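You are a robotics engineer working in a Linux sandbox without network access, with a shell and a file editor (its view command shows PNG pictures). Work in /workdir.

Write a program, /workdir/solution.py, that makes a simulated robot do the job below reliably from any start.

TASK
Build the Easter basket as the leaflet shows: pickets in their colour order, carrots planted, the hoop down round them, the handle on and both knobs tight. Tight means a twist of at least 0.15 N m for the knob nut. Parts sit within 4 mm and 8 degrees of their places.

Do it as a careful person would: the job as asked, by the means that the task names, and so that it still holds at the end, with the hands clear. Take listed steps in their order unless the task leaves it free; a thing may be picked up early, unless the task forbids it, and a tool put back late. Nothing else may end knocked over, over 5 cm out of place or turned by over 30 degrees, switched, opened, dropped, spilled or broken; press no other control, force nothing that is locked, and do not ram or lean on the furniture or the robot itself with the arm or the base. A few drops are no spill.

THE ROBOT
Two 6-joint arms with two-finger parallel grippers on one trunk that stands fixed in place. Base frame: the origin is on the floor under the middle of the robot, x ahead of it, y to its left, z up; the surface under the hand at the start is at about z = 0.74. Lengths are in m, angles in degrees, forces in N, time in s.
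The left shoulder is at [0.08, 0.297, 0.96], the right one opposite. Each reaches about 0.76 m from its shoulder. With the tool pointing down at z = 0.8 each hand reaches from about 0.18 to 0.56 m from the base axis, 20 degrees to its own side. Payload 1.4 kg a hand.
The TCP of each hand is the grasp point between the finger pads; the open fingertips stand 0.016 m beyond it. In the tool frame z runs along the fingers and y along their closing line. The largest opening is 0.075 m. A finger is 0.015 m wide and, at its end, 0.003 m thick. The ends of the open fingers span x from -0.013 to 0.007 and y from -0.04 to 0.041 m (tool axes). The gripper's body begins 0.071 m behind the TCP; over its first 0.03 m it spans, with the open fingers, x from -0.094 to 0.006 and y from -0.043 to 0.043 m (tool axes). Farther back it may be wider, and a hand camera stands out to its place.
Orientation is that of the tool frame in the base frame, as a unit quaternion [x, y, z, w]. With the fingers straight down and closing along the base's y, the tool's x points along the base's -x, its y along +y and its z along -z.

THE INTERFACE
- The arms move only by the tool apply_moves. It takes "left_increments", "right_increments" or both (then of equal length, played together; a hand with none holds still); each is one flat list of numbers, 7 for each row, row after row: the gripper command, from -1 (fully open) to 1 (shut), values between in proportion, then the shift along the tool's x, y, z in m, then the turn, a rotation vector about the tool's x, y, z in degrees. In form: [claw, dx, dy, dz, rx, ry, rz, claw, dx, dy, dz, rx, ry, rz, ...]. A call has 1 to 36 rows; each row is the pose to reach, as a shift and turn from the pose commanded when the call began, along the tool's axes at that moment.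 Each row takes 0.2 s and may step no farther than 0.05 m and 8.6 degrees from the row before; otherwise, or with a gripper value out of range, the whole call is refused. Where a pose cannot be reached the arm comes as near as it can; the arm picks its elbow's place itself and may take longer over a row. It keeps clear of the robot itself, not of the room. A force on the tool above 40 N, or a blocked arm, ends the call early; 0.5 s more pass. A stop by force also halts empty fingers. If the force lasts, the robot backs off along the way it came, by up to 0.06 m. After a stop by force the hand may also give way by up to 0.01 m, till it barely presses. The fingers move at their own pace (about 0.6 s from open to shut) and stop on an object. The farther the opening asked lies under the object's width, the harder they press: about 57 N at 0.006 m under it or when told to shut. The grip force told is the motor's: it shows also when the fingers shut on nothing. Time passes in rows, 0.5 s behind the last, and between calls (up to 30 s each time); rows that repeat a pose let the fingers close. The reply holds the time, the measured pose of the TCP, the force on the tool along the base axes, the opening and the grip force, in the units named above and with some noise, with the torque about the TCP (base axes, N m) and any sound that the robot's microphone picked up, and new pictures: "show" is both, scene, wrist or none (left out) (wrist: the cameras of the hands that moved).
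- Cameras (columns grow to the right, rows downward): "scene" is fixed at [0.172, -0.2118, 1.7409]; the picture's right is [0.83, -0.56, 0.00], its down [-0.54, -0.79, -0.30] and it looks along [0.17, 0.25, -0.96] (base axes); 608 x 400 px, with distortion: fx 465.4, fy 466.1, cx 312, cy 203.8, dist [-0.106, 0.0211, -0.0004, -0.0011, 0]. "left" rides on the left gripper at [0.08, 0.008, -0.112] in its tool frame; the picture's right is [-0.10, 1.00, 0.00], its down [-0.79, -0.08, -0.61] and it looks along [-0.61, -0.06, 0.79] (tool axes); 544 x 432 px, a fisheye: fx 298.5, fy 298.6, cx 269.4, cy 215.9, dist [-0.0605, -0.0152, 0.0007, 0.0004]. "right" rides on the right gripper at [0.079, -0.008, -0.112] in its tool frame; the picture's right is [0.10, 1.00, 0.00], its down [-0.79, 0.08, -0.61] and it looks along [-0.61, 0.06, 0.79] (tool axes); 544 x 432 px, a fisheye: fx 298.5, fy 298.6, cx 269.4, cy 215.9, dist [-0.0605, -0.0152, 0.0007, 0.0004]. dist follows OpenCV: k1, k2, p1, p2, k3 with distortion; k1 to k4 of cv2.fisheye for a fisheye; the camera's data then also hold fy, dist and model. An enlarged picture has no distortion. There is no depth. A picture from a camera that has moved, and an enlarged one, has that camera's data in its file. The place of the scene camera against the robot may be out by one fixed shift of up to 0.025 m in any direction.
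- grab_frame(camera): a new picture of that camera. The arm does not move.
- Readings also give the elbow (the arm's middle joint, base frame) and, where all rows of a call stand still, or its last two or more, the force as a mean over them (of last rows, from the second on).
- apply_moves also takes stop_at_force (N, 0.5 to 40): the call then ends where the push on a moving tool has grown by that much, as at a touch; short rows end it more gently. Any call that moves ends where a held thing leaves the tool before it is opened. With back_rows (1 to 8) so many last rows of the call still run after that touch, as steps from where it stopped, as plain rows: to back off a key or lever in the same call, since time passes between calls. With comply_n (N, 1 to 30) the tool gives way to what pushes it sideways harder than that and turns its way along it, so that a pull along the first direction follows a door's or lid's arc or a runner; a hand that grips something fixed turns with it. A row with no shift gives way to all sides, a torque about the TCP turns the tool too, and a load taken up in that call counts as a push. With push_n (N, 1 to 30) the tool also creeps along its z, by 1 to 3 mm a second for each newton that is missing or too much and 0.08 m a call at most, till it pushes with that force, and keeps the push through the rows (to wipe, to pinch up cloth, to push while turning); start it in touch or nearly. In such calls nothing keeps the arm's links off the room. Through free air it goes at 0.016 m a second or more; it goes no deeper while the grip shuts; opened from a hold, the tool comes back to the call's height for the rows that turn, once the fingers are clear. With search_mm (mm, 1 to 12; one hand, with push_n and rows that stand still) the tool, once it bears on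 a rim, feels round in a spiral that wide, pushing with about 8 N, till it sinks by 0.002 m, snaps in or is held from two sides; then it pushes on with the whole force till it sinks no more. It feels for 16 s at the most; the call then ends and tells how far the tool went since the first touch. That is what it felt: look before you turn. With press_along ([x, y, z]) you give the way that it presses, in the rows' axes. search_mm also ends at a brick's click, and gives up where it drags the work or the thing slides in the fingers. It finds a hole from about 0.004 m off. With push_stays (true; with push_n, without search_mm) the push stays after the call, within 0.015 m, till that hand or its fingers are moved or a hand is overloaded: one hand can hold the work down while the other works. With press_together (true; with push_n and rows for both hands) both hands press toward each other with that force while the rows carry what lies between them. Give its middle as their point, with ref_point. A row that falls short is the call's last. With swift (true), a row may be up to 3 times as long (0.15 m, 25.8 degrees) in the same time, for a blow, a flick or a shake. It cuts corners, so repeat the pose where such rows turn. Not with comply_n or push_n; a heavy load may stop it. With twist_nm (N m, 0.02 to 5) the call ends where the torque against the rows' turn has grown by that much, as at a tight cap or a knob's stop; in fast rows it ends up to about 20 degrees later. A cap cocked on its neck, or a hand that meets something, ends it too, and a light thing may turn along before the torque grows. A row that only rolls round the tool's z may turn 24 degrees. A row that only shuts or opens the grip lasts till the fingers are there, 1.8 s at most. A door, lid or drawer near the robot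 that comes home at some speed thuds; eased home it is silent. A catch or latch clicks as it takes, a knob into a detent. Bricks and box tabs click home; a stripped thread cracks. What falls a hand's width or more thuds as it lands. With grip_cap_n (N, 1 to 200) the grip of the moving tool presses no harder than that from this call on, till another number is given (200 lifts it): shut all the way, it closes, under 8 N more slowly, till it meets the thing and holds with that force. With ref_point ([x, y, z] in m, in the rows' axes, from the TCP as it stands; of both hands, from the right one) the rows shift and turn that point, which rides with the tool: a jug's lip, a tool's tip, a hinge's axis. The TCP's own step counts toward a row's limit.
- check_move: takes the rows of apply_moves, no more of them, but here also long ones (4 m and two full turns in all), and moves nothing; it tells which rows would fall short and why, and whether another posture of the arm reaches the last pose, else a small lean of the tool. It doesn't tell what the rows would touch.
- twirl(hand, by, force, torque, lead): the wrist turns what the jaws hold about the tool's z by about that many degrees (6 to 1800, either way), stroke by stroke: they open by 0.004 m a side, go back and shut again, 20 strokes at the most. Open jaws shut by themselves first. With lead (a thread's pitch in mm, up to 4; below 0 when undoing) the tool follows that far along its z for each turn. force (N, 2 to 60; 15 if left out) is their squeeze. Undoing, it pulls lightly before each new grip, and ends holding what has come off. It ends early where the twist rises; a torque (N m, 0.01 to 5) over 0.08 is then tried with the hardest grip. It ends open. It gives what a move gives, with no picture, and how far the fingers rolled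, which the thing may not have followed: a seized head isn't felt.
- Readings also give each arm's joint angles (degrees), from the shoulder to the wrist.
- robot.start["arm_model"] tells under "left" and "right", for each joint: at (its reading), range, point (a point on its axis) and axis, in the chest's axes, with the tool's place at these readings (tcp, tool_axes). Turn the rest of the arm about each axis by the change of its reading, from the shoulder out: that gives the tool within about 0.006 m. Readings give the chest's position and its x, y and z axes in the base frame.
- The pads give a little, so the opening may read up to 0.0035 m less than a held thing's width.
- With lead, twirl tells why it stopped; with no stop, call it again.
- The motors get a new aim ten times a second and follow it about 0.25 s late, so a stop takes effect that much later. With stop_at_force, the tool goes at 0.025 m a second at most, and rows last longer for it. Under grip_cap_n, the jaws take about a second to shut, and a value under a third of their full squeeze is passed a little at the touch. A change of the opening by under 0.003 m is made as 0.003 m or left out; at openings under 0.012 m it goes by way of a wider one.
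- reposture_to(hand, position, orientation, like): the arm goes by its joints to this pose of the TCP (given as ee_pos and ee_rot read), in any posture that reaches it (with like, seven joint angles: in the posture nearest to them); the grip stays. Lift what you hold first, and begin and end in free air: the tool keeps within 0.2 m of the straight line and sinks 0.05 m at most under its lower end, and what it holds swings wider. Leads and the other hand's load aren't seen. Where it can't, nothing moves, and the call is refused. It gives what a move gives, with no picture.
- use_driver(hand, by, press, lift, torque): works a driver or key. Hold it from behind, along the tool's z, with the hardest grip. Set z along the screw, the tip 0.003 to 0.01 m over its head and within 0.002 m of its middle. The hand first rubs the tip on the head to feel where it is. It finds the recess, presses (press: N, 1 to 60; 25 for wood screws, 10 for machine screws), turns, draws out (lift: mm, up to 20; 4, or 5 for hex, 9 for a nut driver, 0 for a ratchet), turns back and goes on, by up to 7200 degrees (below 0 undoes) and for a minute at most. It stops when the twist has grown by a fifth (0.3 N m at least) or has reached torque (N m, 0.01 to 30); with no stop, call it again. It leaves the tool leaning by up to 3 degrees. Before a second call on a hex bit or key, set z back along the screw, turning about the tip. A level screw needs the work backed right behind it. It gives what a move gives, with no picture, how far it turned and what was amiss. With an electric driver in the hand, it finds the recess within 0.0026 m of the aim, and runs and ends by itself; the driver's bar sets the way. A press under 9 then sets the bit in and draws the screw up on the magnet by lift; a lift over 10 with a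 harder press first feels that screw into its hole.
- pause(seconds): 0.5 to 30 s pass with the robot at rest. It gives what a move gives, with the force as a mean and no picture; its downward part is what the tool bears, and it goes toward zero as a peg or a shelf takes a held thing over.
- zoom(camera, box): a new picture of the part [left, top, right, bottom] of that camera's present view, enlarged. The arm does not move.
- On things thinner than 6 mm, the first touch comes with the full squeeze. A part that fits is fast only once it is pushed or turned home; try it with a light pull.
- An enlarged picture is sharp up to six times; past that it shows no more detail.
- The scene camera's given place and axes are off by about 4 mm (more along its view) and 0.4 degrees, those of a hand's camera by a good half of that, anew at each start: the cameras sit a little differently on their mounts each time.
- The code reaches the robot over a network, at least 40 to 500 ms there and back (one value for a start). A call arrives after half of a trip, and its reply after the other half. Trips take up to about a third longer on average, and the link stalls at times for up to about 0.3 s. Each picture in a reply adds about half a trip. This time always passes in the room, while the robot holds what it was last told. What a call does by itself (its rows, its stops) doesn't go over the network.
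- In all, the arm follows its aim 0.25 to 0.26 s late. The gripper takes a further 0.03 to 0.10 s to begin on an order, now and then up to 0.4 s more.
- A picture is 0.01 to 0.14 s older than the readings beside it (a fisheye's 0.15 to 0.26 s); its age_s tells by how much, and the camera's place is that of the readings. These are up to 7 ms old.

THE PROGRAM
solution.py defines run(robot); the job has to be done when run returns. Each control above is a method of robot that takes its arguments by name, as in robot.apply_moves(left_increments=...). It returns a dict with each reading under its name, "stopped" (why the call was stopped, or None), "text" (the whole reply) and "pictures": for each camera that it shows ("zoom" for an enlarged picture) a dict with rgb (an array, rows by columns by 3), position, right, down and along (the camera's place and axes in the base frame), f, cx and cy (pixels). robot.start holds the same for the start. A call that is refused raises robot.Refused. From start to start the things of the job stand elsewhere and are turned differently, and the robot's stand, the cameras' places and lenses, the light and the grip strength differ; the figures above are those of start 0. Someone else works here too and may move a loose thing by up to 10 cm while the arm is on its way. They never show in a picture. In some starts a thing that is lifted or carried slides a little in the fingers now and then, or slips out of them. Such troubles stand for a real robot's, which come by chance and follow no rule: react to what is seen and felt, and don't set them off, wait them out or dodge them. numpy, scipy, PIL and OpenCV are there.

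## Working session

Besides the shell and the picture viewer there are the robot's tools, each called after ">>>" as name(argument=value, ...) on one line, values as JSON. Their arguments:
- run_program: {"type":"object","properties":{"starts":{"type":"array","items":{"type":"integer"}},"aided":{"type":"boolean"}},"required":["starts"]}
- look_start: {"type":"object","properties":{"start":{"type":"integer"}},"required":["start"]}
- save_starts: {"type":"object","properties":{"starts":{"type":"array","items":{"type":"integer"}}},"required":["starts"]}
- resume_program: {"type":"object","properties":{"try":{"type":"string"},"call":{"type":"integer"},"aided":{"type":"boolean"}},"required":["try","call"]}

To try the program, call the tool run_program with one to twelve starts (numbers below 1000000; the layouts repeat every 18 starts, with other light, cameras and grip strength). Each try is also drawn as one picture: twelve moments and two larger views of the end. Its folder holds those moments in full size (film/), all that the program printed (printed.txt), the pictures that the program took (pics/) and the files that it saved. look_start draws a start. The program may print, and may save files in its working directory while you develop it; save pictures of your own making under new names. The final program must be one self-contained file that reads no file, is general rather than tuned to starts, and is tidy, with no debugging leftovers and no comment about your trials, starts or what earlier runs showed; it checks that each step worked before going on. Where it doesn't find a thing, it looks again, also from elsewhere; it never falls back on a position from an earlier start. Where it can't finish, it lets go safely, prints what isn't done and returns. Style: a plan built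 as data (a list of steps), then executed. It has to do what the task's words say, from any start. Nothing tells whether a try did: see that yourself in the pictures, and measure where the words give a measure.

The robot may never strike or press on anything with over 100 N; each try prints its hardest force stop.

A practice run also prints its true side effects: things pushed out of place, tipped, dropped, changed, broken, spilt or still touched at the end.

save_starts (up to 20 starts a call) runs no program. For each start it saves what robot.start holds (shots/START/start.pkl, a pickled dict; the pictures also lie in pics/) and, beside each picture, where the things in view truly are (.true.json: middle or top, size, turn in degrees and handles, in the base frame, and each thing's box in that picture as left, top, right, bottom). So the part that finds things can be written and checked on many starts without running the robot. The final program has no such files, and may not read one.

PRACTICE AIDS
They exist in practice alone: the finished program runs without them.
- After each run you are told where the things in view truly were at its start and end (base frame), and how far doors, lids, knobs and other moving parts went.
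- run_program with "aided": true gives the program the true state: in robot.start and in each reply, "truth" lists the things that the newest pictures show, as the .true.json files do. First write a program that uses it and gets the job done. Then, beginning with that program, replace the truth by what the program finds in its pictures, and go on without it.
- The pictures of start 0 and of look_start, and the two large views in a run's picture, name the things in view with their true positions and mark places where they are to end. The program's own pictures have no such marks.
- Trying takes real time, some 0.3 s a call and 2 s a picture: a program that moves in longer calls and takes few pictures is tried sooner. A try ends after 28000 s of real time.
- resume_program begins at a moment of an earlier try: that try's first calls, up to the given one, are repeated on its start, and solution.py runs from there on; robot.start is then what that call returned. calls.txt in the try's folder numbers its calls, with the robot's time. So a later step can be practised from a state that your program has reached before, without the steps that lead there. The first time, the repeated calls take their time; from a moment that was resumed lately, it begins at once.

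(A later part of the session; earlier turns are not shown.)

```bash
cd /workdir; cat src/a_geometry.py src/b_parts.py
```

```text
import functools
import itertools

import cv2
import numpy as np
from scipy.linalg import block_diag
from scipy.spatial import ConvexHull
from scipy.spatial.transform import Rotation

MM = 1e-3
DEG = np.pi / 180
TABLE = 0.74
HANDS = ("left", "right")


# ---------------------------------------------------------------- poses

def pose(rotation=None, position=None):
    out = np.eye(4)
    if rotation is not None:
        out[:3, :3] = rotation
    if position is not None:
        out[:3, 3] = position
    return out


def shift(x=0.0, y=0.0, z=0.0):
    return pose(None, (x, y, z))


def turn(vector):
    return cv2.Rodrigues(np.asarray(vector, float))[0]


def turn_vector(rotation):
    return Rotation.from_matrix(rotation).as_rotvec()


def about(axis, degrees):
    return pose(turn(np.eye(3)["xyz".index(axis)] * degrees * DEG))


def inverse(a):
    return pose(a[:3, :3].T, -a[:3, :3].T @ a[:3, 3])


def carry(a, points):
    return np.asarray(points) @ a[:3, :3].T + a[:3, 3]


def nudged(a, step):
    """The pose a, shifted by step[:3] and turned by step[3:] in its own axes."""
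    return a @ pose(turn(step[3:]), step[:3])


def gap(a, b):
    """The step that nudges a into b."""
    d = inverse(a) @ b
    return np.r_[d[:3, 3], turn_vector(d[:3, :3])]


def blend(a, b, part):
    return nudged(a, gap(a, b) * part)


def lying(x, y, yaw, z=TABLE):
    return shift(x, y, z) @ about("z", yaw)


def yaw_of(a):
    return np.arctan2(a[1, 0], a[0, 0]) / DEG


def lean_of(a):
    return np.arccos(np.clip(a[2, 2], -1, 1)) / DEG


def wrapped(degrees, period=360):
    return (degrees + period / 2) % period - period / 2


def unit(v):
    return v / (np.linalg.norm(v, axis=-1, keepdims=True) + 1e-12)


# ---------------------------------------------------------------- shapes

def block(x, y, z):
    return np.array(list(itertools.product(x, y, z)), float)


def ring(radius, z, x=0.0, y=0.0, n=24):
    a = np.arange(n) * 2 * np.pi / n
    return np.c_[x + radius * np.cos(a), y + radius * np.sin(a), np.full(n, float(z))]


def lathe(profile, x=0.0, y=0.0, n=24):
    return np.vstack([ring(r, z, x, y, n) for r, z in profile])


def extruded(outline, y0, y1):
    return np.array([(x, y, z) for x, z in outline for y in (y0, y1)], float)


def rectangle(x, y, z, length, width):
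    corners = ((-1, -1), (1, -1), (1, 1), (-1, 1))
    return np.array([(x + i * length / 2, y + j * width / 2, z) for i, j in corners])


class Solid:
    """A convex piece of one paint, from its corners in mm."""

    def __init__(self, paint, corners):
        self.paint = paint
        hull = ConvexHull(corners * MM)
        self.corners = hull.points[hull.vertices]
        self.planes = np.unique(hull.equations.round(6), axis=0)
        self.middle = (self.corners.min(0) + self.corners.max(0)) / 2
        self.radius = np.linalg.norm(self.corners - self.middle, axis=1).max()
        self.faces, self.edges = hull.points[hull.simplices], []
        normals = hull.equations[:, :3]
        for i, (face, others) in enumerate(zip(hull.simplices, hull.neighbors)):
            for k, j in enumerate(others):
                if i < j and normals[i] @ normals[j] < 0.99999:
                    self.edges.append((*hull.points[np.delete(face, k)], normals[i], normals[j]))

    def distance(self, points):
        return (points @ self.planes[:, :3].T + self.planes[:, 3]).max(-1)

    def crossing(self, eye, rays, grown):
        """Where the lines eye + t * rays enter and leave the solid, grown by that much."""
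        rate = rays @ self.planes[:, :3].T
        t = (grown - self.planes[:, :3] @ eye - self.planes[:, 3]) / np.where(abs(rate) < 1e-9, 1e-9, rate)
        return np.where(rate < 0, t, -np.inf).max(1), np.where(rate >= 0, t, np.inf).min(1)


class Shape:
    """A rigid thing: convex solids, and the rims of upright holes (corners in mm, anticlockwise)."""

    def __init__(self, solids, holes=(), spacing=3 * MM):
        self.solids = solids
        rows = []
        for solid in solids:
            for a, b, left, right in solid.edges:
                rows += [(p, unit(b - a), left, right, solid, False) for p in self._along(a, b, spacing)]
        for solid, rim in holes:
            for a, b in zip(rim * MM, np.roll(rim, -1, 0) * MM):
                wall = np.cross((0, 0, 1), unit(b - a))
                rows += [(p, unit(b - a), (0, 0, 1), wall, solid, True) for p in self._along(a, b, spacing)]
        self.point, self.tangent, self.face, self.other = (np.array([r[k] for r in rows], float) for k in range(4))
        self.owner = np.array([solids.index(r[4]) for r in rows])
        self.rim = np.array([r[5] for r in rows])
        self.paint = np.array([r[4].paint for r in rows])
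        self.exposed = np.ones(len(rows), bool)
        for k, solid in enumerate(solids):
            self.exposed &= (self.owner == k) | (solid.distance(self.point) > 0.2 * MM)
        self.corners = np.vstack([s.corners for s in solids])
        self.middle = (self.corners.min(0) + self.corners.max(0)) / 2

    @staticmethod
    def _along(a, b, spacing):
        n = max(1, round(np.linalg.norm(b - a) / spacing))
        return a + np.outer((np.arange(n) + 0.5) / n, b - a)

    def skin(self):
        """Points all over the surface, about 4 mm apart."""
        points = [self.corners]
        for a, b, c in (face for solid in self.solids for face in solid.faces):
            n = int(max(np.linalg.norm(b - a), np.linalg.norm(c - a)) / (4 * MM)) + 1
            u, v = np.nonzero(np.add.outer(np.arange(n + 1), np.arange(n + 1)) <= n)
            points.append(a + np.outer(u, b - a) / n + np.outer(v, c - a) / n)
        points = np.vstack(points)
        return points[np.unique(np.floor(points / (4 * MM)), axis=0, return_index=True)[1]]

    def outline(self, eye):
        """The edge samples that can show against something else, as seen from eye."""
        sight = unit(eye - self.point)
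        a, b = (self.face * sight).sum(1), (self.other * sight).sum(1)
        index = np.flatnonzero(self.exposed & np.where(self.rim, a > 0.25, a * b < 0))
        outward = np.where(self.rim[index, None], self.other[index], self.face[index] + self.other[index])
        across = unit(np.cross(self.tangent[index], sight[index]))
        return index, across * np.sign((across * outward).sum(1))[:, None]


class Body:
    """Shapes that move together, each at its place in the body's axes."""

    def __init__(self, parts):
        planes = [s.planes @ inverse(at) for shape, at in parts for s in shape.solids]
        self.planes = np.vstack(planes).astype(np.float32)
        self.first = np.cumsum([0] + [len(p) for p in planes[:-1]])
        self.corners = np.vstack([carry(at, shape.corners) for shape, at in parts])
        self.low, self.high = self.corners.min(0), self.corners.max(0)

    def clearance(self, at, cloud, enough=30 * MM, floor=TABLE):
        """How far the body at that pose stays from the cloud's points and the table."""
        lowest = (self.corners @ at[2, :3]).min() + at[2, 3]
        points = carry(inverse(at), cloud[cloud[:, 2] > lowest - enough])
        points = points[((points > self.low - enough) & (points < self.high + enough)).all(1)]
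        distances = self.planes[:, :3] @ points.T.astype(np.float32) + self.planes[:, 3:]
        return min(np.maximum.reduceat(distances, self.first).min(initial=enough), lowest - floor)


# ---------------------------------------------------------------- the kit (mm)

PLATE, SLOT_DEPTH = 18.0, 12.0
POST_X, SHOULDER, POST_TOP, STUD_TOP = 78.0, 62.5, 133.0, 151.0
ROW_Y, SLOT_X, HOLE_X = 43.0, (-46.5, -15.5, 15.5, 46.5), (-40.0, 0.0, 40.0)
PICKET_LENGTH = 91.0
COLOURS = ("pink", "yellow", "blue", "lilac")


def base_shape(PLATE=PLATE, SHOULDER=SHOULDER, POST_TOP=POST_TOP, r0=8.5, r1=5.2, r2=3, sl=25.8, sw=5.7, hr=6, ry=ROW_Y, px=POST_X, top=STUD_TOP, pitch=31, hx=40):
    plate = Solid("wood", block((-92, 92), (-54, 54), (0, PLATE)))
    solids = [plate]
    for x in (-px, px):
        solids += [Solid("wood", lathe(((r0, PLATE), (r0, SHOULDER)), x)),
                   Solid("wood", lathe(((r1, SHOULDER), (r1, POST_TOP)), x)),
                   Solid("brass", lathe(((r2, POST_TOP), (r2, top - 1), (r2 - 1, top)), x))]
    holes = [(plate, rectangle(x * pitch, y, PLATE, sl, sw)) for x in (-1.5, -0.5, 0.5, 1.5) for y in (-ry, ry)]
    return Shape(solids, holes + [(plate, ring(hr, PLATE, x, n=16)) for x in (-hx, 0, hx)])


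def picket_shape(colour, sh=77.3, w=12.5, t=2.5, L=PICKET_LENGTH):
    outline = ((-w, 0), (w, 0), (w, sh), (0, L), (-w, sh))
    return Shape([Solid(colour, extruded(outline, -t, t))], spacing=1.5 * MM)


def hoop_shape(hr=5.9, iw=47, ix=64.2, px=POST_X):
    ends = [Solid("white", block((s * ix, s * 92), (-iw, iw), (0, 14))) for s in (-1, 1)]
    rails = [Solid("white", block((-92, 92), (s * iw, s * 51.5), (0, 14))) for s in (-1, 1)]
    return Shape(ends + rails, [(end, ring(hr, 14, s * px)) for end, s in zip(ends, (-1, 1))])


def handle_shape(t=5, hr=3.65, fx=62, power=2):
    ends = [Solid("white", block((s * fx, s * 92), (-9, 9), (0, t))) for s in (-1, 1)]
    xs = np.linspace(-fx, fx, 17)
    zs = (34 - t) * np.cos(xs / fx * np.pi / 2).clip(0) ** power
    arch = [Solid("white", extruded(((a, c), (b, d), (a, c + t), (b, d + t)), -9, 9))
            for a, b, c, d in zip(xs, xs[1:], zs, zs[1:])]
    return Shape(ends + arch, [(end, ring(hr, t, s * POST_X)) for end, s in zip(ends, (-1, 1))])


def nut_shape(r0=9, r1=13, z1=6, r2=13.5, z2=13, r3=11, z3=19, r4=6):
    return Shape([Solid("green", lathe(((r0, 0), (r1, z1), (r2, z2), (r3, z3), (r4, 23)), n=32))], spacing=1.5 * MM)


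def carrot_shape(r0=4, r1=7, z1=20, r2=10, z2=45, z3=65, r4=8, z4=75, r3=11.5):
    body = Solid("carrot", lathe(((r0, 0), (r1, z1), (r2, z2), (r3, z3), (r4, z4))))
    shape = Shape([body, Solid("green", lathe(((5, z4), (11, 92), (11, 103)), n=10))], spacing=2 * MM)
    shape.exposed &= shape.paint == "carrot"
    return shape


def rack_shape(length, width, height=19.0):
    return Shape([Solid("rack", block((-length / 2, length / 2), (-width / 2, width / 2), (0, height)))])


@functools.lru_cache(maxsize=None)
def hand_shape(opening):
    """The fingers at an opening in mm, the gripper's body, the wrist and the camera, in tool axes."""
    knee, waist, root = ((-21, -4, 0, 5), (6, -10.5, 0, 7.5)), (-48, -28, 2.7, 14), (-48, -60, 4, 24)
    pieces = (((-3, 16, 0, 2.8), (6, 16, 0, 2.8), *knee),
              (*knee, waist, root, (6, -50, 3, 24), (6, -60, 4, 24)),
              (waist, root, (-72, -42, 3, 20), (-96, -47, 4, 24), (-96, -60, 4, 24)))
    corners = [np.array([(x, side * (opening / 2 + y), z) for x, z, *ys in piece for y in ys])
               for side in (-1, 1) for piece in pieces]
    wide = max(opening / 2 + 24, 37)
    corners += [block((-96, 6), (-wide, wide), (-71, -60)), block((-94, 6), (-43, 43), (-101, -71)),
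                lathe(((38, -205), (38, -101)), -44, n=8), block((-10, 70), (-12, 12), (-140, -112)),
                block((68, 104), (-24, 24), (-140, -114))]
    shape = Shape([Solid("finger", c) for c in corners], spacing=2.5 * MM)
    shape.exposed &= (shape.point[:, 2] > -36 * MM) & (shape.point[:, 0] > -45 * MM)
    return shape
```

```bash
cd /workdir; cat src/c_sight.py
```

```text
# ---------------------------------------------------------------- pictures

# Paint: middle of (log red/green, log blue/green) against the table's, its spread, and the range of log brightness.
PAINTS = {
    "wood": ((0.24, -0.35), (0.07, 0.10), (-0.45, 0.8)),
    "brass": ((0.20, -0.60), (0.10, 0.22), (-0.9, 1.0)),
    "rack": ((0.31, -0.17), (0.08, 0.08), (-1.2, -0.1)),
    "carrot": ((0.60, -0.42), (0.13, 0.22), (-0.9, 0.6)),
    "green": ((-0.52, -0.44), (0.18, 0.18), (-1.2, 0.5)),
    "blue": ((-0.42, 0.35), (0.12, 0.12), (-0.7, 0.8)),
    "yellow": ((0.19, -1.05), (0.10, 0.28), (-0.7, 0.8)),
    "pink": ((0.45, 0.19), (0.11, 0.08), (-0.7, 0.8)),
    "lilac": ((0.22, 0.39), (0.08, 0.11), (-0.7, 0.8)),
    "white": ((0.04, -0.02), (0.05, 0.06), (0.28, 1.5)),
    "finger": ((0.04, 0.03), (0.08, 0.08), (-2.0, -0.5)),
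}
DIRECTIONS = 12


def tones(rgb):
    light = np.log(rgb + 6.0)
    return np.stack([light[..., 0] - light[..., 1], light[..., 2] - light[..., 1], light.mean(-1)], -1)


def misfit(tone, paint, shade=0.0):
    """How many spreads a tone lies from a paint; shade admits faces that are that much darker."""
    middle, spread, (dark, bright) = PAINTS[paint]
    light = np.maximum(dark - shade - tone[..., 2], 0) + np.maximum(tone[..., 2] - bright, 0)
    return np.sqrt((((tone[..., :2] - middle) / spread) ** 2).sum(-1) + (light / 0.08) ** 2)


def sampled(image, pixels):
    flat = pixels.astype(np.float32).reshape(-1, pixels.shape[-2], 2)
    out = cv2.remap(image, flat, None, cv2.INTER_LINEAR, borderMode=cv2.BORDER_REPLICATE)
    return out.reshape(pixels.shape[:-1] + image.shape[2:])


class Lens:
    def __init__(self, picture):
        self.focal = np.array([picture["f"], picture.get("fy", picture["f"])], float)
        self.centre = np.array([picture["cx"], picture["cy"]], float)
        self.model, self.dist = picture.get("model"), picture.get("dist")
        self.size = np.array(picture["rgb"].shape[1::-1])
        u, _, v = np.linalg.svd(np.array([picture["right"], picture["down"], picture["along"]]).T)
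        self.told = pose(u @ v, picture["position"])

    def project(self, points):
        x, y, z, k = points[..., 0], points[..., 1], points[..., 2], self.dist
        if self.model == "fisheye":
            r = np.hypot(x, y) + 1e-12
            angle = np.minimum(np.arctan2(r, z), 1.3)
            a2 = angle * angle
            scale = angle * (1 + a2 * (k[0] + a2 * (k[1] + a2 * (k[2] + a2 * k[3])))) / r
            u, v = x * scale, y * scale
        else:
            u, v = x / np.maximum(z, 1e-3), y / np.maximum(z, 1e-3)
            if self.model:
                r2 = np.minimum(u * u + v * v, 2.0)
                scale = 1 + r2 * (k[0] + r2 * (k[1] + r2 * k[4]))
                u, v = (u * scale + 2 * k[2] * u * v + k[3] * (r2 + 2 * u * u),
                        v * scale + k[2] * (r2 + 2 * v * v) + 2 * k[3] * u * v)
        return np.stack([u, v], -1) * self.focal + self.centre

    def shows(self, points, border=3):
        pixels = self.project(points)
        inside = ((pixels > border) & (pixels < self.size - 1 - border)).all(-1)
        return inside & (points[..., 2] > 0.53 * np.linalg.norm(points, axis=-1))


class View(Lens):
    def __init__(self, camera, picture, balance):
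        super().__init__(picture)
        self.camera, self.balance = camera, balance
        self.rgb = cv2.GaussianBlur(picture["rgb"].astype(np.float32), (0, 0), 0.7)
        self.tone = (tones(self.rgb) - balance).astype(np.float32)
        self._painted, self._borders = {}, {}

    def painted(self, paint):
        if paint not in self._painted:
            self._painted[paint] = (1 / (1 + (misfit(self.tone, paint) / 2.2) ** 6)).astype(np.float32)
        return self._painted[paint]

    def borders(self, paint, reach):
        """For each direction, how near a pixel is to a border of that paint facing that way (half size)."""
        if (paint, reach) not in self._borders:
            smooth = cv2.GaussianBlur(self.painted(paint), (0, 0), 1.0)
            dx, dy = (cv2.Sobel(smooth, cv2.CV_32F, *d, scale=-1 / 8) for d in ((1, 0), (0, 1)))
            strength = np.hypot(dx, dy) + 1e-6
            disc = cv2.getStructuringElement(cv2.MORPH_ELLIPSE, (reach // 2 * 2 + 1,) * 2)
            maps = []
            for a in np.arange(DIRECTIONS) * 2 * np.pi / DIRECTIONS:
                facing = np.clip(((dx * float(np.cos(a)) + dy * float(np.sin(a))) / strength - 0.75) * 6, 0, 1)
                edge = cv2.dilate(np.minimum(strength * 7, 1) * facing, np.ones((2, 2), np.uint8))[::2, ::2]
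                edge = cv2.GaussianBlur(cv2.dilate(edge, disc), (0, 0), 0.3 + reach / 4)
                maps.append(np.pad(edge, 1))
            self._borders[paint, reach] = np.array(maps)
        return self._borders[paint, reach]


def table_tone(picture):
    """The commonest greyish tone on the work area."""
    lens = Lens(picture)
    grid = np.stack(np.meshgrid(np.arange(0.25, 0.6, 0.012), np.arange(-0.3, 0.25, 0.012), [TABLE]), -1)
    points = carry(inverse(lens.told), grid.reshape(-1, 3))
    image = cv2.GaussianBlur(picture["rgb"].astype(np.float32), (0, 0), 1.0)
    found = tones(sampled(image, lens.project(points[lens.shows(points)])))
    found = found[(found[:, 2] > np.log(62)) & (abs(found[:, :2] - (0, -0.04)) < 0.17).all(1)]
    if len(found) < 30:
        return np.array([0.0, -0.04, 4.65])
    near = np.linalg.norm((found[:, None] - found) / (0.03, 0.03, 0.15), axis=-1) < 1
    return found[near[near.sum(1).argmax()]].mean(0)


# ---------------------------------------------------------------- fitting shapes to pictures

class Outline:
    """The samples of a shape's outline that a view should show, with the shape at `place` in its axes.

    `others` may hide it: each is a shape, its pose, and whether that is given in the first shape's axes.
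    """

    def __init__(self, view, shape, place, others, limit, margin=1.5 * MM):
        index, outward = shape.outline(inverse(place)[:3, 3])
        points = carry(place, shape.point[index])
        keep = view.shows(points)
        self.whole = len(index)
        for k, (other, at, rides) in enumerate([(shape, place, False), *others]):
            at = place @ at if rides else at
            keep[keep] = self._free(shape, index[keep], points[keep], other, at, margin if k else None)
        self.count = int(keep.sum())
        chosen = np.flatnonzero(keep)
        if self.count > limit:
            chosen = chosen[np.sort(np.random.default_rng(0).permutation(self.count)[:limit])]
        index, outward = index[chosen], outward[chosen]
        self.point, self.paint, self.rim = shape.point[index], shape.paint[index], shape.rim[index]
        self.owner, self.face = shape.owner[index], shape.face[index]
        self.pixel = view.project(carry(place, self.point))
        along = unit(view.project(carry(place, self.point + 0.1 * MM * shape.tangent[index])) - self.pixel)
        normal = along[:, ::-1] * (1, -1)
        out = view.project(carry(place, self.point + 0.1 * MM * outward)) - self.pixel
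        self.normal = normal * np.sign((normal * out).sum(1))[:, None]
        self.scale = np.linalg.norm(out, axis=1) / (0.1 * MM)
        moved = [view.project(carry(nudged(place, step), self.point)) - self.pixel for step in np.eye(6) * 1e-5]
        self.slope = (np.stack(moved, -1) * self.normal[..., None]).sum(1) / 1e-5

    @staticmethod
    def _free(shape, index, points, other, at, margin):
        """Not behind the other shape, nor in front of the same paint."""
        back = inverse(at)
        eye, rays = back[:3, 3], points @ back[:3, :3].T
        length = np.linalg.norm(rays, axis=1)
        free = np.ones(len(index), bool)
        for k, solid in enumerate(other.solids):
            to = solid.middle - eye
            near = np.flatnonzero(to @ to - (rays @ to / length) ** 2 < (solid.radius + 6 * MM) ** 2)
            if margin is None:
                near = near[shape.owner[index[near]] != k]
            if len(near):
                enter, leave = solid.crossing(eye, rays[near], 0.3 * MM if margin is None else margin)
                hides = (enter < 1 - (1 * MM + 2 * (margin or 0)) / length[near]) & (leave > 0)
                blends = (shape.paint[index[near]] == solid.paint) & ~shape.rim[index[near]] & (leave > 1)
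                free[near[(enter < leave) & (hides | blends)]] = False
        return free

    def doubt(self, spread):
        return np.sqrt(np.maximum((self.slope @ spread * self.slope).sum(1), 1e-9))

    def candidates(self, view, reach):
        """Along each sample's normal: where colour steps lie (pixels), and how well each suits its paint."""
        steps = np.arange(-reach - 3, reach + 4)
        lines = self.pixel[:, None] + self.normal[:, None] * steps[:, None]
        side = (self.normal[:, ::-1] * (1, -1))[:, None]
        colour = np.mean([sampled(view.rgb, lines + k * side) for k in (-1.5, 0, 1.5)], axis=0)
        change = colour[:, 2:] - colour[:, :-2]
        change = np.sqrt(((change - 0.5 * change.mean(-1, keepdims=True)) ** 2).sum(-1))
        before, here, after = change[:, 1:-3], change[:, 2:-2], change[:, 3:-1]
        offset = steps[3:-3] + 0.5 * (before - after) / np.minimum(before - 2 * here + after, -1e-6)
        tone = tones(colour) - view.balance
        inner, outer = tone[:, :-6], tone[:, 6:]
        contrast = np.linalg.norm((inner - outer) * (1.5, 1.5, 1), axis=-1)
        score = ((here >= before) & (here > after)) * np.clip((contrast - 0.05) / 0.15, 0, 1)
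        score = score * np.clip(here / (change.max(1, keepdims=True) * 0.25 + 2.5), 0, 1)
        for paint in set(self.paint):
            rows = self.paint == paint
            shade = np.where(self.rim[rows], 0.2, 0.75)[:, None]
            better = misfit(outer[rows], paint) - misfit(inner[rows], paint)
            score[rows] *= np.clip(0.3 + better / 2, 0.03, 1) / (1 + (misfit(inner[rows], paint, shade) / 3.5) ** 4)
        return np.where(score > 0, offset, 0), score


class Fit:
    """A shape's pose in a camera's axes, and what the picture alone tells of a further nudge."""

    def __init__(self, place, information=None, pull=None, share=0.0, count=0, seen=0.0):
        self.place, self.information, self.pull = place, information, pull
        self.share, self.count, self.seen = share, count, seen


def search(view, shape, guess, spread, others, rng):
    """Coarse poses of a shape whose place is too unsure for its edges to be followed."""
    outline = Outline(view, shape, guess, others, 120)
    if outline.count < 8:
        return [guess]
    doubt = np.percentile(outline.doubt(spread), 75)
    if doubt < 3:
        return [guess]
    values, axes = np.linalg.eigh(spread)
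    root = axes * np.sqrt(np.maximum(values, 0))
    bins = np.round(np.arctan2(outline.normal[:, 1], outline.normal[:, 0]) / (2 * np.pi) * DIRECTIONS)
    bins = bins.astype(int) % DIRECTIONS
    draws, width = rng.normal(size=(1500, 6)) * 1.2, 0.35
    for reach in [r for r in (16, 8, 4) if r < doubt * 0.7] + [2, 2]:
        steps = draws @ root.T
        points = Rotation.from_rotvec(steps[:, 3:]).as_matrix() @ outline.point.T + steps[:, :3, None]
        cell = np.rint(view.project(carry(guess, points.transpose(0, 2, 1))) / 2).astype(int) + 1
        score = -0.004 * (draws ** 2).sum(1)
        for paint in set(outline.paint):
            maps, rows = view.borders(paint, reach), outline.paint == paint
            u, v = (np.clip(cell[:, rows, k], 0, maps.shape[2 - k] - 1) for k in (0, 1))
            score += maps[bins[rows], v, u].sum(1) / len(bins)
        best = draws[np.argsort(-score)[:25]]
        width = min(width, 0.7 * reach / doubt)
        noise = rng.normal(size=(700, 6)) * width * rng.choice((0.5, 1, 2.5), (700, 1))
        draws = np.vstack([best, best[rng.integers(0, 25, 700)] + noise])
    starts = [best[0]]
    for draw in best[1:]:
        if len(starts) < 2 and np.abs(outline.slope @ root @ (draw - starts[0])).mean() > 4:
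            starts.append(draw)
    return [nudged(guess, root @ draw) for draw in starts]


def follow(view, shape, start, guess, spread, others):
    """Pull the shape's outline onto the picture's edges."""
    place, prior = start, np.linalg.inv(spread + np.eye(6) * 1e-12)
    for reach, widths in ((12, (5, 4, 3, 2.5)), (7, (2.5, 2, 1.5)), (4, (1.5, 1.2, 1, 1))):
        outline = Outline(view, shape, place, others, 450)
        if outline.count < 8:
            return Fit(place)
        offset, score = outline.candidates(view, reach)
        variance = (0.5 ** 2 + (0.12 * MM * outline.scale) ** 2) * max(1, len(score) / 60)
        home, step = gap(place, guess), np.zeros(6)
        for width in widths:
            width = np.hypot(width, 0.12 * MM * outline.scale)[:, None]
            like = score * np.exp(-0.5 * ((offset - (outline.slope @ step)[:, None]) / width) ** 2)
            weight = like / (like.sum(1, keepdims=True) + 0.15) / variance[:, None]
            information = outline.slope.T * weight.sum(1) @ outline.slope
            pull = outline.slope.T @ (weight * offset).sum(1)
            step = np.linalg.solve(information + prior, pull + prior @ home)
        place = nudged(place, step)
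    fit = Fit(place, information, pull - information @ step, np.minimum(like.max(1) * 1.5, 1).mean(),
              outline.count, outline.count / outline.whole)
    fit.outline, fit.like = outline, like
    return fit


def track(view, shape, guess, spread, others=()):
    starts = search(view, shape, guess, spread, others, np.random.default_rng(1))
    return max((follow(view, shape, s, guess, spread, others) for s in starts), key=lambda fit: fit.share)
```

```bash
cd /workdir; cat src/d_arm.py src/e_belief.py
```

```text
# ---------------------------------------------------------------- the arms' geometry

SHOULDER_AT = {"left": np.array([0.06, 0.3, 0.96]), "right": np.array([0.06, -0.3, 0.96])}
UPPER_ARM, FOREARM, FOREARM_BEND = 0.264, np.hypot(0.245, 0.06), np.arctan2(0.245, 0.06) / DEG
WRIST_LINK, HAND_LENGTH, CRANK = 0.074, 0.1663, 0.044
JOINT_LOW = np.array([-140, -88, 90 - FOREARM_BEND + 8, -88, -88, -118])
JOINT_HIGH = np.array([140, 118, 175, 88, 88, 118])
DOWN = pose(np.diag([-1.0, 1.0, -1.0]))


def grasp_frame(yaw=0.0, tilt=0.0):
    """Fingers down, the camera looking toward `yaw`, the tips then swung forward by `tilt`."""
    return about("z", yaw) @ about("y", -tilt) @ DOWN


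def links(hand, q):
    """The frames of the six joints and of the tool, at joint angles q (degrees)."""
    steps = (pose(None, SHOULDER_AT[hand]) @ about("z", q[0]), shift(0.02) @ about("y", q[1]),
             shift(z=UPPER_ARM) @ about("y", q[2] - 90), shift(0.245, 0, 0.06) @ about("y", q[3] - 90),
             shift(z=-WRIST_LINK) @ about("x", q[4]), about("z", q[5]), shift(-CRANK, 0, -HAND_LENGTH) @ DOWN)
    return list(itertools.accumulate(steps, np.matmul))


def tool_at(hand, q):
    return links(hand, q)[-1]


def joints_for(hand, tools):
    """Joint angles for one tool pose or a stack of them; too far a pose gives an elbow under its limit."""
    x, y, z, p = (tools[..., :3, k] for k in range(4))
    wrist = p - HAND_LENGTH * z - CRANK * x - SHOULDER_AT[hand]
    swing = np.arctan2(wrist[..., 1], wrist[..., 0])
    out = np.stack([np.cos(swing), np.sin(swing), 0 * swing], -1)
    side = np.stack([-np.sin(swing), np.cos(swing), 0 * swing], -1)
    pitch = np.arctan2(-(z * out).sum(-1), -z[..., 2])
    r = np.hypot(wrist[..., 0], wrist[..., 1]) - 0.02 + WRIST_LINK * np.sin(pitch)
    h = wrist[..., 2] + WRIST_LINK * np.cos(pitch)
    cosine = (r * r + h * h - UPPER_ARM ** 2 - FOREARM ** 2) / (2 * UPPER_ARM * FOREARM)
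    bend = np.arccos(np.clip(cosine, -1, 1))
    shoulder = np.arctan2(r, h) - np.arctan2(FOREARM * np.sin(bend), UPPER_ARM + FOREARM * np.cos(bend))
    elbow = bend + (90 - FOREARM_BEND) * DEG
    q = [swing, shoulder, elbow - np.maximum(cosine - 1, 0), pitch + np.pi - shoulder - elbow,
         np.arcsin(np.clip((z * side).sum(-1), -1, 1)), np.arctan2(-(x * side).sum(-1), (y * side).sum(-1))]
    return np.stack(q, -1) / DEG


def slack_of(hand, tools):
    """Degrees left to the nearest joint limit."""
    q = joints_for(hand, tools)
    return np.minimum(q - JOINT_LOW, JOINT_HIGH - q).min(-1)


# ---------------------------------------------------------------- what is believed

def doubt(millimetres, degrees):
    """The covariance of a nudge, from its spreads along and about the three axes."""
    return np.diag(np.r_[np.broadcast_to(millimetres, 3) * MM, np.broadcast_to(degrees, 3) * DEG] ** 2)


def seen_from(a):
    """Turns a nudge of a frame into the nudge of the frame that rides on it at a."""
    back, (x, y, z) = a[:3, :3].T, a[:3, 3]
    return np.block([[back, back @ np.array([[0, z, -y], [-z, 0, x], [y, -x, 0]])], [np.zeros((3, 3)), back]])


class Belief:
    """One Kalman filter over the errors of the arms, the cameras and all things."""

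    def __init__(self):
        self.cover, self.members = np.zeros((0, 0)), []

    def enrol(self, member, cover):
        start = len(self.cover)
        self.cover = block_diag(self.cover, cover)
        self.members.append(member)
        return slice(start, len(self.cover))

    def relation(self, a, b):
        """The pose of b in a (None: the room), and how it hangs on the errors."""
        if a is None:
            return b.pose(), b.slope()
        place = inverse(a.pose()) @ b.pose()
        return place, b.slope() - seen_from(place) @ a.slope()

    def expect(self, a, b):
        place, slope = self.relation(a, b)
        return place, slope @ self.cover @ slope.T

    def learn(self, a, b, place, information, pull=np.zeros(6)):
        """Take in that b is at `place` in a."""
        total = np.zeros(len(self.cover))
        for _ in range(3):
            now, slope = self.relation(a, b)
            shared = self.cover @ slope.T
            gain = shared @ np.linalg.inv(information @ slope @ shared + np.eye(6))
            step = gain @ (information @ (gap(now, place) + slope @ total) + pull) - total
            total += step
            for member in self.members:
                member.correct(step[member.block])
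        self.cover = self.cover - gain @ information @ shared.T
        self.cover = (self.cover + self.cover.T) / 2


class Node:
    """A frame that is believed to be at `at` in its parent."""

    def __init__(self, belief, at, cover, parent=None):
        self.belief, self.at, self.parent = belief, at, parent
        self.block = belief.enrol(self, cover)

    def pose(self):
        return self.parent.pose() @ self.at if self.parent else self.at

    def slope(self):
        slope = seen_from(self.at) @ self.parent.slope() if self.parent else np.zeros((6, len(self.belief.cover)))
        slope[:, self.block] += np.eye(6)
        return slope

    def correct(self, step):
        self.at = nudged(self.at, step)

    def loosen(self, cover):
        self.belief.cover[self.block, self.block] += cover

    def put(self, parent, at, cover):
        self.parent, self.at = parent, at
        self.belief.cover[self.block] = self.belief.cover[:, self.block] = 0
        self.loosen(cover)

    def pass_to(self, parent):
        """Ride on another parent from now on, without moving."""
        at, slope = self.belief.relation(parent, self)
        change = np.eye(len(self.belief.cover))
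        change[self.block] = slope
        self.belief.cover = change @ self.belief.cover @ change.T
        self.parent, self.at = parent, at

    def rides_on(self, other):
        return self.parent is not None and (self.parent is other or self.parent.rides_on(other))


class Thing(Node):
    def __init__(self, belief, name, kind, shape):
        super().__init__(belief, np.eye(4), np.zeros((6, 6)))
        self.name, self.kind, self.shape, self.found = name, kind, shape, False


class Arm:
    """Where the tool truly is, given the motors' readings: a model whose errors the pictures teach."""

    SPREADS = {"offset": np.array([1.5, 1.2, 1.5, 2.5, 2.5, 1.5]), "scale": np.full(6, 0.012),
               "sag": np.array([0, 0.1, 0.3, 0.5, 0.2, 0]), "backlash": np.full(6, 0.04),
               "footing": np.r_[np.array([6, 4, 3]) * MM, np.array([0.35, 0.35, 0]) * DEG],
               "lean": np.array([0.5, 1.2, 0.3, 0.4, 1.0, 0.2]) * DEG,
               "hand": np.r_[np.full(3, 0.5 * MM), np.array([0.2, 0.2, 0.8]) * DEG],
               "slack": np.r_[np.full(3, 0.45 * MM), np.full(3, 0.13 * DEG)]}
    BACKLASH = np.array([0.16, 0.08, 0.04, 0.03, 0.07, 0.04])
    MIDDLE = np.array([0, 30, 75, 60, 0, 0])
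    WEIGHTS = ((1, (0, 0, 0.13), 14), (2, (0.12, 0, 0.05), 10), (3, (0, 0, -0.05), 4.5), (4, (0, 0, 0), 4), (5, (0, 0, -0.07), 7))

    def __init__(self, belief, name, q):
        self.belief, self.name, self.parent = belief, name, None
        self.q, self.play = q, np.zeros(6)
        self.spread = np.array(list(self.SPREADS.values()))
        self.error = np.zeros(self.spread.size)
        self.block = belief.enrol(self, np.eye(self.spread.size))
        self._pose = self._slope = None

    def weight_on_joints(self, q):
        frames, torque = links(self.name, q), np.zeros(6)
        for link, point, weight in self.WEIGHTS:
            place = carry(frames[link], point)
            for j in range(1, min(link, 4) + 1):
                lever, axis = place - frames[j][:3, 3], frames[j][:3, 0 if j == 4 else 1]
                torque[j] += weight * (lever[0] * axis[1] - lever[1] * axis[0])
        return torque

    def truly(self, q, play, error=None, load=None):
        error = self.error if error is None else error
        load = self.weight_on_joints(q) if load is None else load
        offset, scale, sag, backlash, footing, lean, hand, slack = error.reshape(-1, 6) * self.spread
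        frames = links(self.name, q + offset + scale * (q - self.MIDDLE) + sag * load - (self.BACKLASH + backlash) * play)
        tool = frames[-1]
        tool[:3, :3] = turn(frames[0][:3, :3] @ lean[:3] + lean[3:]) @ tool[:3, :3]
        foot = shift(*SHOULDER_AT[self.name])
        return nudged(nudged(foot, footing) @ inverse(foot) @ tool, hand + slack)

    def reading_for(self, target, play=np.zeros(6)):
        """The joint readings at which the tool is truly at the target."""
        told = target
        for _ in range(4):
            q = joints_for(self.name, told)
            told = tool_at(self.name, q) @ inverse(self.truly(q, play)) @ target
        return joints_for(self.name, told)

    def pose(self):
        if self._pose is None:
            self._pose = self.truly(self.q, self.play)
        return self._pose

    def slope(self):
        if self._slope is None:
            load = self.weight_on_joints(self.q)
            self._slope = np.array([gap(self.pose(), self.truly(self.q, self.play, self.error + step, load)) / 1e-3
                                    for step in np.eye(len(self.error)) * 1e-3]).T
        slope = np.zeros((6, len(self.belief.cover)))
        slope[:, self.block] = self._slope
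        return slope

    def correct(self, step):
        self.error, self._pose = self.error + step, None

    def rides_on(self, other):
        return False

    def moved_to(self, q):
        change = q - self.q
        kept = np.exp(-np.linalg.norm(change) / 12 - min(np.linalg.norm(change), 0.5) / 10)
        slack = slice(self.block.stop - 6, self.block.stop)
        self.belief.cover[slack] *= kept
        self.belief.cover[:, slack] *= kept
        self.belief.cover[slack, slack] += np.eye(6) * (1 - kept ** 2)
        self.error[-6:] *= kept
        self.q, self.play = q, np.clip(self.play + change / 0.15, -1, 1)
        self._pose = self._slope = None
```

```bash
cd /workdir; cat src/f_cell.py; cat dev/rec.py dev/setup.py
```

```text
# ---------------------------------------------------------------- moving and looking

class Trouble(Exception):
    """A step did not go as meant; it may be tried again."""


def told_pose(reply, hand):
    return pose(Rotation.from_quat(reply[hand + "_ee_rot"]).as_matrix(), reply[hand + "_ee_pos"])


class Hand(Arm):
    """An arm with its gripper, led so that the friction of its joints is made up for."""

    FRICTION = np.array([0.27, 0.75, 0.45, 0.55, 0.48, 0.4])

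    def __init__(self, cell, name, reply):
        super().__init__(cell.belief, name, joints_for(name, told_pose(reply, name)))
        self.cell, self.aim, self.opening = cell, told_pose(reply, name), 75.0
        self.lead = np.array([-self.FRICTION, self.FRICTION]) + (0, -0.05, -0.15, 0, 0, 0)
        self.width = reply[name + "_width"] / MM

    def held(self):
        return next((t for t in self.cell.things if t.parent is self), None)

    def body(self, opening=None):
        parts = [(hand_shape(round(self.width if opening is None else opening)), np.eye(4))]
        return Body(parts + [(t.shape, inverse(self.pose()) @ t.pose()) for t in self.cell.things if t.rides_on(self)])

    def aims(self, path):
        """The commands that bring the joints through these readings, and the way each joint goes last."""
        rest, way, aims = self.q.copy(), np.zeros(6), []
        for q in path:
            moves = abs(q - rest) > 0.025
            way, rest = np.where(moves, np.sign(q - rest), way), np.where(moves, q, rest)
            aims.append(tool_at(self.name, rest + self.lead.mean(0) + way * (self.lead[1] - self.lead[0]) / 2))
        return aims, way

    def send(self, aims, openings, **options):
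        """Command these poses, one row each; returns the last reply."""
        todo = list(zip(aims, openings))
        while todo:
            rows, last = [], np.zeros(6)
            while todo and len(rows) < 36 * 7 and np.linalg.norm(last[3:]) < 130 * DEG:
                step = gap(self.aim, todo[0][0])
                size = max(np.linalg.norm((step - last)[:3]) / 0.048, np.linalg.norm((step - last)[3:]) / (8.3 * DEG), 1)
                last = last + (step - last) / size
                self.opening = todo[0][1] if size > 1 else todo.pop(0)[1]
                rows += [1 - self.opening / 37.5, *last[:3], *last[3:] / DEG]
            reply = self.cell.call("apply_moves", **{self.name + "_increments": [float(v) for v in rows]}, **options)
            self.aim = nudged(self.aim, last)
            if reply["stopped"]:
                self.aim = tool_at(self.name, self.q + self.lead.mean(0))
                break
        return reply

    def follow(self, path, opening=None, **options):
        aims, way = self.aims(path)
        reply = self.send(aims, [self.opening if opening is None else opening] * len(aims), **options)
        return reply, way

    def line(self, target, stride, start=None):
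        """Joint readings along a straight line to a true pose, that far apart."""
        start = self.pose() if start is None else start
        step = gap(start, target)
        n = int(max(np.linalg.norm(step[:3]), np.linalg.norm(step[3:]) * 0.15) / stride) + 1
        play = np.clip(self.play + (self.reading_for(target, self.play) - self.q) / 0.15, -1, 1)
        return [self.reading_for(blend(start, target, k / n), play) for k in range(1, n + 1)]

    def glide(self, target, stride=6 * MM, free=True, **options):
        """Go straight to a true pose; in free air, learn from what is missing at the end."""
        path = self.line(target, stride)
        if min(slack_of(self.name, tool_at(self.name, q)) for q in path) < -2:
            raise Trouble("out of reach")
        reply, way = self.follow(path, **options)
        if free and not reply["stopped"]:
            missing = np.clip(path[-1] - self.q, -0.4, 0.4) * abs(way)
            self.lead += missing * np.where([way < 0, way > 0], 0.7, 0.3)
        return reply

    def grip(self, opening, **options):
        return self.send([self.aim], [opening], **options)

    def raised(self, tool, height):
        """That much higher, with the fingers swung outward as far as the reach asks."""
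        out = unit((tool[:3, 3] - SHOULDER_AT[self.name]) * (1, 1, 0))
        tools = np.array([pose(turn(np.cross(out, (0, 0, a * DEG))) @ tool[:3, :3], tool[:3, 3] + (0, 0, height))
                          for a in range(0, 70, 2)])
        slack = self.slack(tools)
        return tools[np.argmax(slack >= min(4, slack.max()))]

    def slack(self, tools):
        """Degrees left to the nearest joint limit at these true poses."""
        offset, lean = self.error.reshape(-1, 6)[[0, 5]] * self.spread[[0, 5]]
        q = joints_for(self.name, tools) - offset
        return np.minimum(q - JOINT_LOW, JOINT_HIGH - q).min(-1)

    def detours(self, target):
        """Lists of poses by which the hand might get to the target, the plainest first."""
        start, rng = self.pose(), np.random.default_rng(0)
        ends = sorted((start[2, 3], target[2, 3]))
        yield [target]
        for top in (ends[0] + 0.03, ends[0] + 0.06, *(ends[1] + np.array([0.02, 0.04, 0.07, 0.1, 0.13, 0.16, 0.2]))):
            up, down = ([self.raised(end, h) for h in np.linspace(0, top - end[2, 3], int((top - end[2, 3]) / 0.03) + 2)[1:]]
                        if top > end[2, 3] else [] for end in (start, target))
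            yield up + down[::-1] + [target]
        for _ in range(150):
            up, down = ([self.raised(shift(*aside * part) @ end, rise * part) for part in (0.3, 1)]
                        for end, aside, rise in zip((start, target), rng.normal(size=(2, 2)) * 0.03, rng.uniform(0.03, 0.2, 2)))
            yield up + down[::-1] + [target]

    def route(self, target, opening=None):
        """Joint readings, one to a row, of a way to the target that keeps clear of everything."""
        body, cloud = self.body(max(self.width, opening or 0) if opening else None), self.cell.cloud(self)
        ends = [(end[:3, 3], body.clearance(end, cloud)) for end in (self.pose(), target)]

        def rows(vias):
            path, here = [], self.q
            for via in vias:
                there, part = self.reading_for(via), 0.0
                if (there < JOINT_LOW - 2).any() or (there > JOINT_HIGH + 2).any():
                    return None
                sweep = sum(np.linalg.norm(gap(tool_at(self.name, here), tool_at(self.name, there)).reshape(2, 3), axis=1) * (1, 0.12))
                while part < 1:
                    tool = self.truly(here + (there - here) * part, self.play)
                    room = body.clearance(tool, cloud, 50 * MM)
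                    if room < min(14 * MM, *(0.7 * c - MM + 0.15 * np.linalg.norm(tool[:3, 3] - p) for p, c in ends)):
                        return None
                    part = min(1, part + min(max(0.8 * room, 6 * MM) / (sweep + 1e-6), 7 / (abs(there - here).max() + 1e-6)))
                    path.append(here + (there - here) * part)
                here = there
            return path

        path = next(filter(None, map(rows, self.detours(target))), None)
        if path is None:
            raise Trouble("no free way")
        return path

    def travel(self, target, opening=None):
        path = self.route(target, opening)
        reply, _ = self.follow(path + path[-1:], opening)
        if reply["stopped"]:
            raise Trouble("stopped on the way: " + reply["stopped"])


class Cell:
    """The robot, its cameras and the things before it."""

    def __init__(self, robot):
        self.robot, self.belief, self.things = robot, Belief(), []
        self.hands = {name: Hand(self, name, robot.start) for name in HANDS}
        self.lenses = {name: Lens(picture) for name, picture in robot.start["pictures"].items()}
        self.balance = {name: table_tone(picture) for name, picture in robot.start["pictures"].items()}
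        self.mounts = {name: inverse(told_pose(robot.start, name)) @ self.lenses[name].told for name in HANDS}
        self.cameras = {name: Node(self.belief, self.mounts[name], doubt(2.2, 0.25), self.hands[name]) for name in HANDS}
        self.cameras["scene"] = Node(self.belief, self.lenses["scene"].told, doubt(15, 0.5))

    def add(self, name, kind, shape):
        self.things.append(Thing(self.belief, name, kind, shape))
        return self.things[-1]

    def call(self, method, **arguments):
        reply = getattr(self.robot, method)(**arguments)
        for name, hand in self.hands.items():
            if name + "_ee_pos" in reply:
                hand.moved_to(joints_for(name, told_pose(reply, name)))
                hand.width = reply[name + "_width"] / MM
        return reply

    def cloud(self, hand, without=()):
        """Surface points of all that stands in this hand's way."""
        parts = [carry(t.pose(), t.shape.skin) for t in self.things
                 if t.found and not t.rides_on(hand) and t not in without]
        parts += [carry(other.pose(), hand_shape(round(other.width)).skin[::3])
                  for other in self.hands.values() if other is not hand]
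        return np.vstack(parts)

    def view(self, camera, points=None):
        """A new picture, enlarged on these points of the room if any are given."""
        if points is None:
            picture = self.call("grab_frame", camera=camera)["pictures"][camera]
        else:
            lens = self.lenses[camera]
            pixels = lens.project(carry(inverse(self.cameras[camera].pose()), points))
            half = np.clip(np.ptp(pixels, axis=0).max() / 2 + 10, 46, 150)
            middle = np.clip((pixels.min(0) + pixels.max(0)) / 2, half, lens.size - half)
            picture = self.call("zoom", camera=camera, box=[int(v) for v in (*middle - half, *middle + half)])["pictures"]["zoom"]
        view = View(camera, picture, self.balance[camera])
        if camera in self.hands:
            self.hands[camera].moved_to(joints_for(camera, view.told @ inverse(self.mounts[camera])))
        return view

    def fit(self, view, node, shape, guess=None, looser=0.0):
        camera = self.cameras[view.camera]
        expected, spread = self.belief.expect(camera, node)
        back = inverse(camera.pose())
        others = [(t.shape, (inverse(node.pose()) if t.rides_on(node) else back) @ t.pose(), t.rides_on(node))
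                  for t in self.things if t.found and t is not node]
        others += [(hand_shape(round(h.width)), back @ h.pose(), False) for h in self.hands.values() if h is not node]
        return track(view, shape, expected if guess is None else back @ guess, spread + looser + doubt(0.15, 0.1), others)

    def accept(self, view, node, fit):
        soften = np.linalg.inv(np.eye(6) + fit.information @ doubt(0.08, 0.06))
        self.belief.learn(self.cameras[view.camera], node, fit.place, soften @ fit.information, soften @ fit.pull)

    def measure(self, view, thing, share=0.72):
        """Learn a thing's pose from a view; False if the view doesn't show it about where it is believed."""
        fit = self.fit(view, thing, thing.shape)
        if fit.share >= share:
            self.accept(view, thing, fit)
        return fit.share >= share

    def measure_fingers(self, view):
        hand = self.hands[view.camera]
        fit = self.fit(view, hand, hand_shape(round(hand.width)))
        if fit.share > 0.7:
            self.accept(view, hand, fit)


# ---- dev harness
import pickle, time, traceback, os, json, glob
np.set_printoptions(precision=3, suppress=True, linewidth=170)
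U6 = np.r_[[MM] * 3, [DEG] * 3]
class Rec:
    def __init__(s, robot):
        s.r, s.start, s.Refused, s.n, s.t0, s.busy = robot, robot.start, robot.Refused, 0, time.time(), 0
        s.f = open('rec.pkl', 'wb'); pickle.dump(('start', {}, robot.start), s.f); s.truth = robot.start.get('truth'); s.last = robot.start
    def __getattr__(s, m):
        if m.startswith('__'): raise AttributeError(m)
        def call(**kw):
            t = time.time(); s.n += 1
            r = getattr(s.r, m)(**kw); s.busy += time.time() - t
            pickle.dump((m, kw, r), s.f); s.f.flush()
            if r.get('truth'): s.truth = r['truth']
            if 'clock' in r and 'left_ee_pos' in r: s.last = r
            odd = [l for l in r['text'].split('\n') if l and not l.startswith(('clock', 'left', 'right', 'chest', 'every row'))]
            if r.get('stopped') or (odd and m not in ('zoom', 'grab_frame')): print('   [%d] %s' % (s.n, m), r.get('stopped'), ' | '.join(odd)[:400])
            return r
        return call
    def __reduce__(s): return (int, (0,))
def dump_fit(cell, view, node, shape, fit, before):
    name = getattr(node, 'name', '?')
    g = gap(before, fit.place) / U6
    print('   [%d] see %s %s share %.2f n %d moved %s' % (cell.robot.n, view.camera[0], name, fit.share, fit.count, g.round(1)))
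    if hasattr(fit, 'outline'):
        if not hasattr(view, 'im'): view.im = cv2.resize(np.clip(view.rgb * 1.25, 0, 255).astype(np.uint8), None, fx=1.5, fy=1.5, interpolation=cv2.INTER_CUBIC)
        for p, l in zip(fit.outline.pixel, fit.like.max(1)):
            cv2.circle(view.im, tuple((((p + .5) * 1.5 - .5) * 16).round().astype(int).tolist()), 12, (0, 255, 0) if l > .4 else (255, 0, 0), -1, cv2.LINE_AA, 4)
        os.makedirs('ov', exist_ok=True); cv2.imwrite('ov/%03d.jpg' % cell.robot.n, view.im[..., ::-1])
_fit = Cell.fit
def _logged_fit(self, view, node, shape, *a, **k):
    before = self.belief.expect(self.cameras[view.camera], node)[0]
    fit = _fit(self, view, node, shape, *a, **k); dump_fit(self, view, node, shape, fit, before); return fit
Cell.fit = _logged_fit
def truth_of(cell, name, near):
    T = [t for t in (cell.robot.truth or []) if t['name'].endswith(name)]
    return min(T, key=lambda t: np.linalg.norm(np.array(t['centre']) - near)) if T else None

RACK = list(zip([(x, y) for x in (-66, -22, 22, 66) for y in (-26, 26)], ("yellow", "blue", "yellow", "blue", "lilac", "pink", "pink", "lilac")))
def setup(robot, s):
    robot = Rec(robot); cell = Cell(robot)
    T = {}
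    for f in glob.glob(f'/workdir/shots/{s}/pics/*.true.json'):
        for t in json.load(open(f))['things']: T[t['name'], tuple(t['centre'])] = t
    g = lambda n: [t for k, t in T.items() if k[0].endswith(n)]
    D = doubt((6, 6, .2), (.05, .05, 2)); th = {}
    def put(name, kind, shape, parent, at, d=D):
        t = th[name] = cell.add(name, kind, shape); t.put(parent, at, d); t.found = True; return t
    for n, mk in (('base', base_shape), ('hoop', hoop_shape), ('handle', handle_shape)):
        t = g(n)[0]; put(n, n, mk(), None, lying(*t['centre'][:2], wrapped(t['yaw'], 180)))
    for i, t in enumerate(g('nut')): put('nut%d' % i, 'nut', nut_shape(), None, lying(*t['centre'][:2], 0))
    P = g('picket'); r = put('rack', 'rack', rack_shape(170, 100), None, lying(*np.mean([t['centre'][:2] for t in P], 0), P[0]['yaw'] + 90))
    for i, ((x, y), c) in enumerate(RACK): put('%s%d' % (c, i), 'picket', picket_shape(c), r, shift(x * MM, y * MM, 6 * MM) @ about('z', 90), doubt((.3, .3, .2), (1.5, 1, 1)))
    P = g('carrot'); r = put('crack', 'rack', rack_shape(160, 48, 18), None, lying(*np.mean([t['centre'][:2] for t in P], 0), P[0]['yaw']))
    for i, x in enumerate((-56, 0, 56)): put('carrot%d' % i, 'carrot', carrot_shape(), r, shift(x * MM, 0, 6 * MM), doubt((.5, .5, .2), (1.5, 1.5, .01)))
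    return cell, th
PARK = {'left': shift(.25, .45, 1.0) @ grasp_frame(30), 'right': shift(.25, -.45, 1.0) @ grasp_frame(-30)}
def box_of(*things): return np.vstack([carry(t.pose(), t.shape.corners) for t in things])
def status(hand, tag, target=None):
    r = hand.cell.robot.last
    e = '' if target is None else 'err %s' % np.r_[(hand.pose()[:3, 3] - target[:3, 3]) / MM, gap(target, hand.pose())[3:] / DEG].round(2)
    print('[%d] t%.0f' % (hand.cell.robot.n, r['clock']), tag, e, 'F', r[hand.name + '_force'], 'M', r[hand.name + '_moment'], 'w', r[hand.name + '_width'], r[hand.name + '_grip_force'])
def checkpoint(cell, th, name):
    pickle.dump((cell, th), open('cp_%s.pkl' % name, 'wb')); print('CHECKPOINT', name, cell.robot.n)
def restore(robot, path):
    cell, th = pickle.load(open(path, 'rb')); cell.robot = Rec(robot); return cell, th
```

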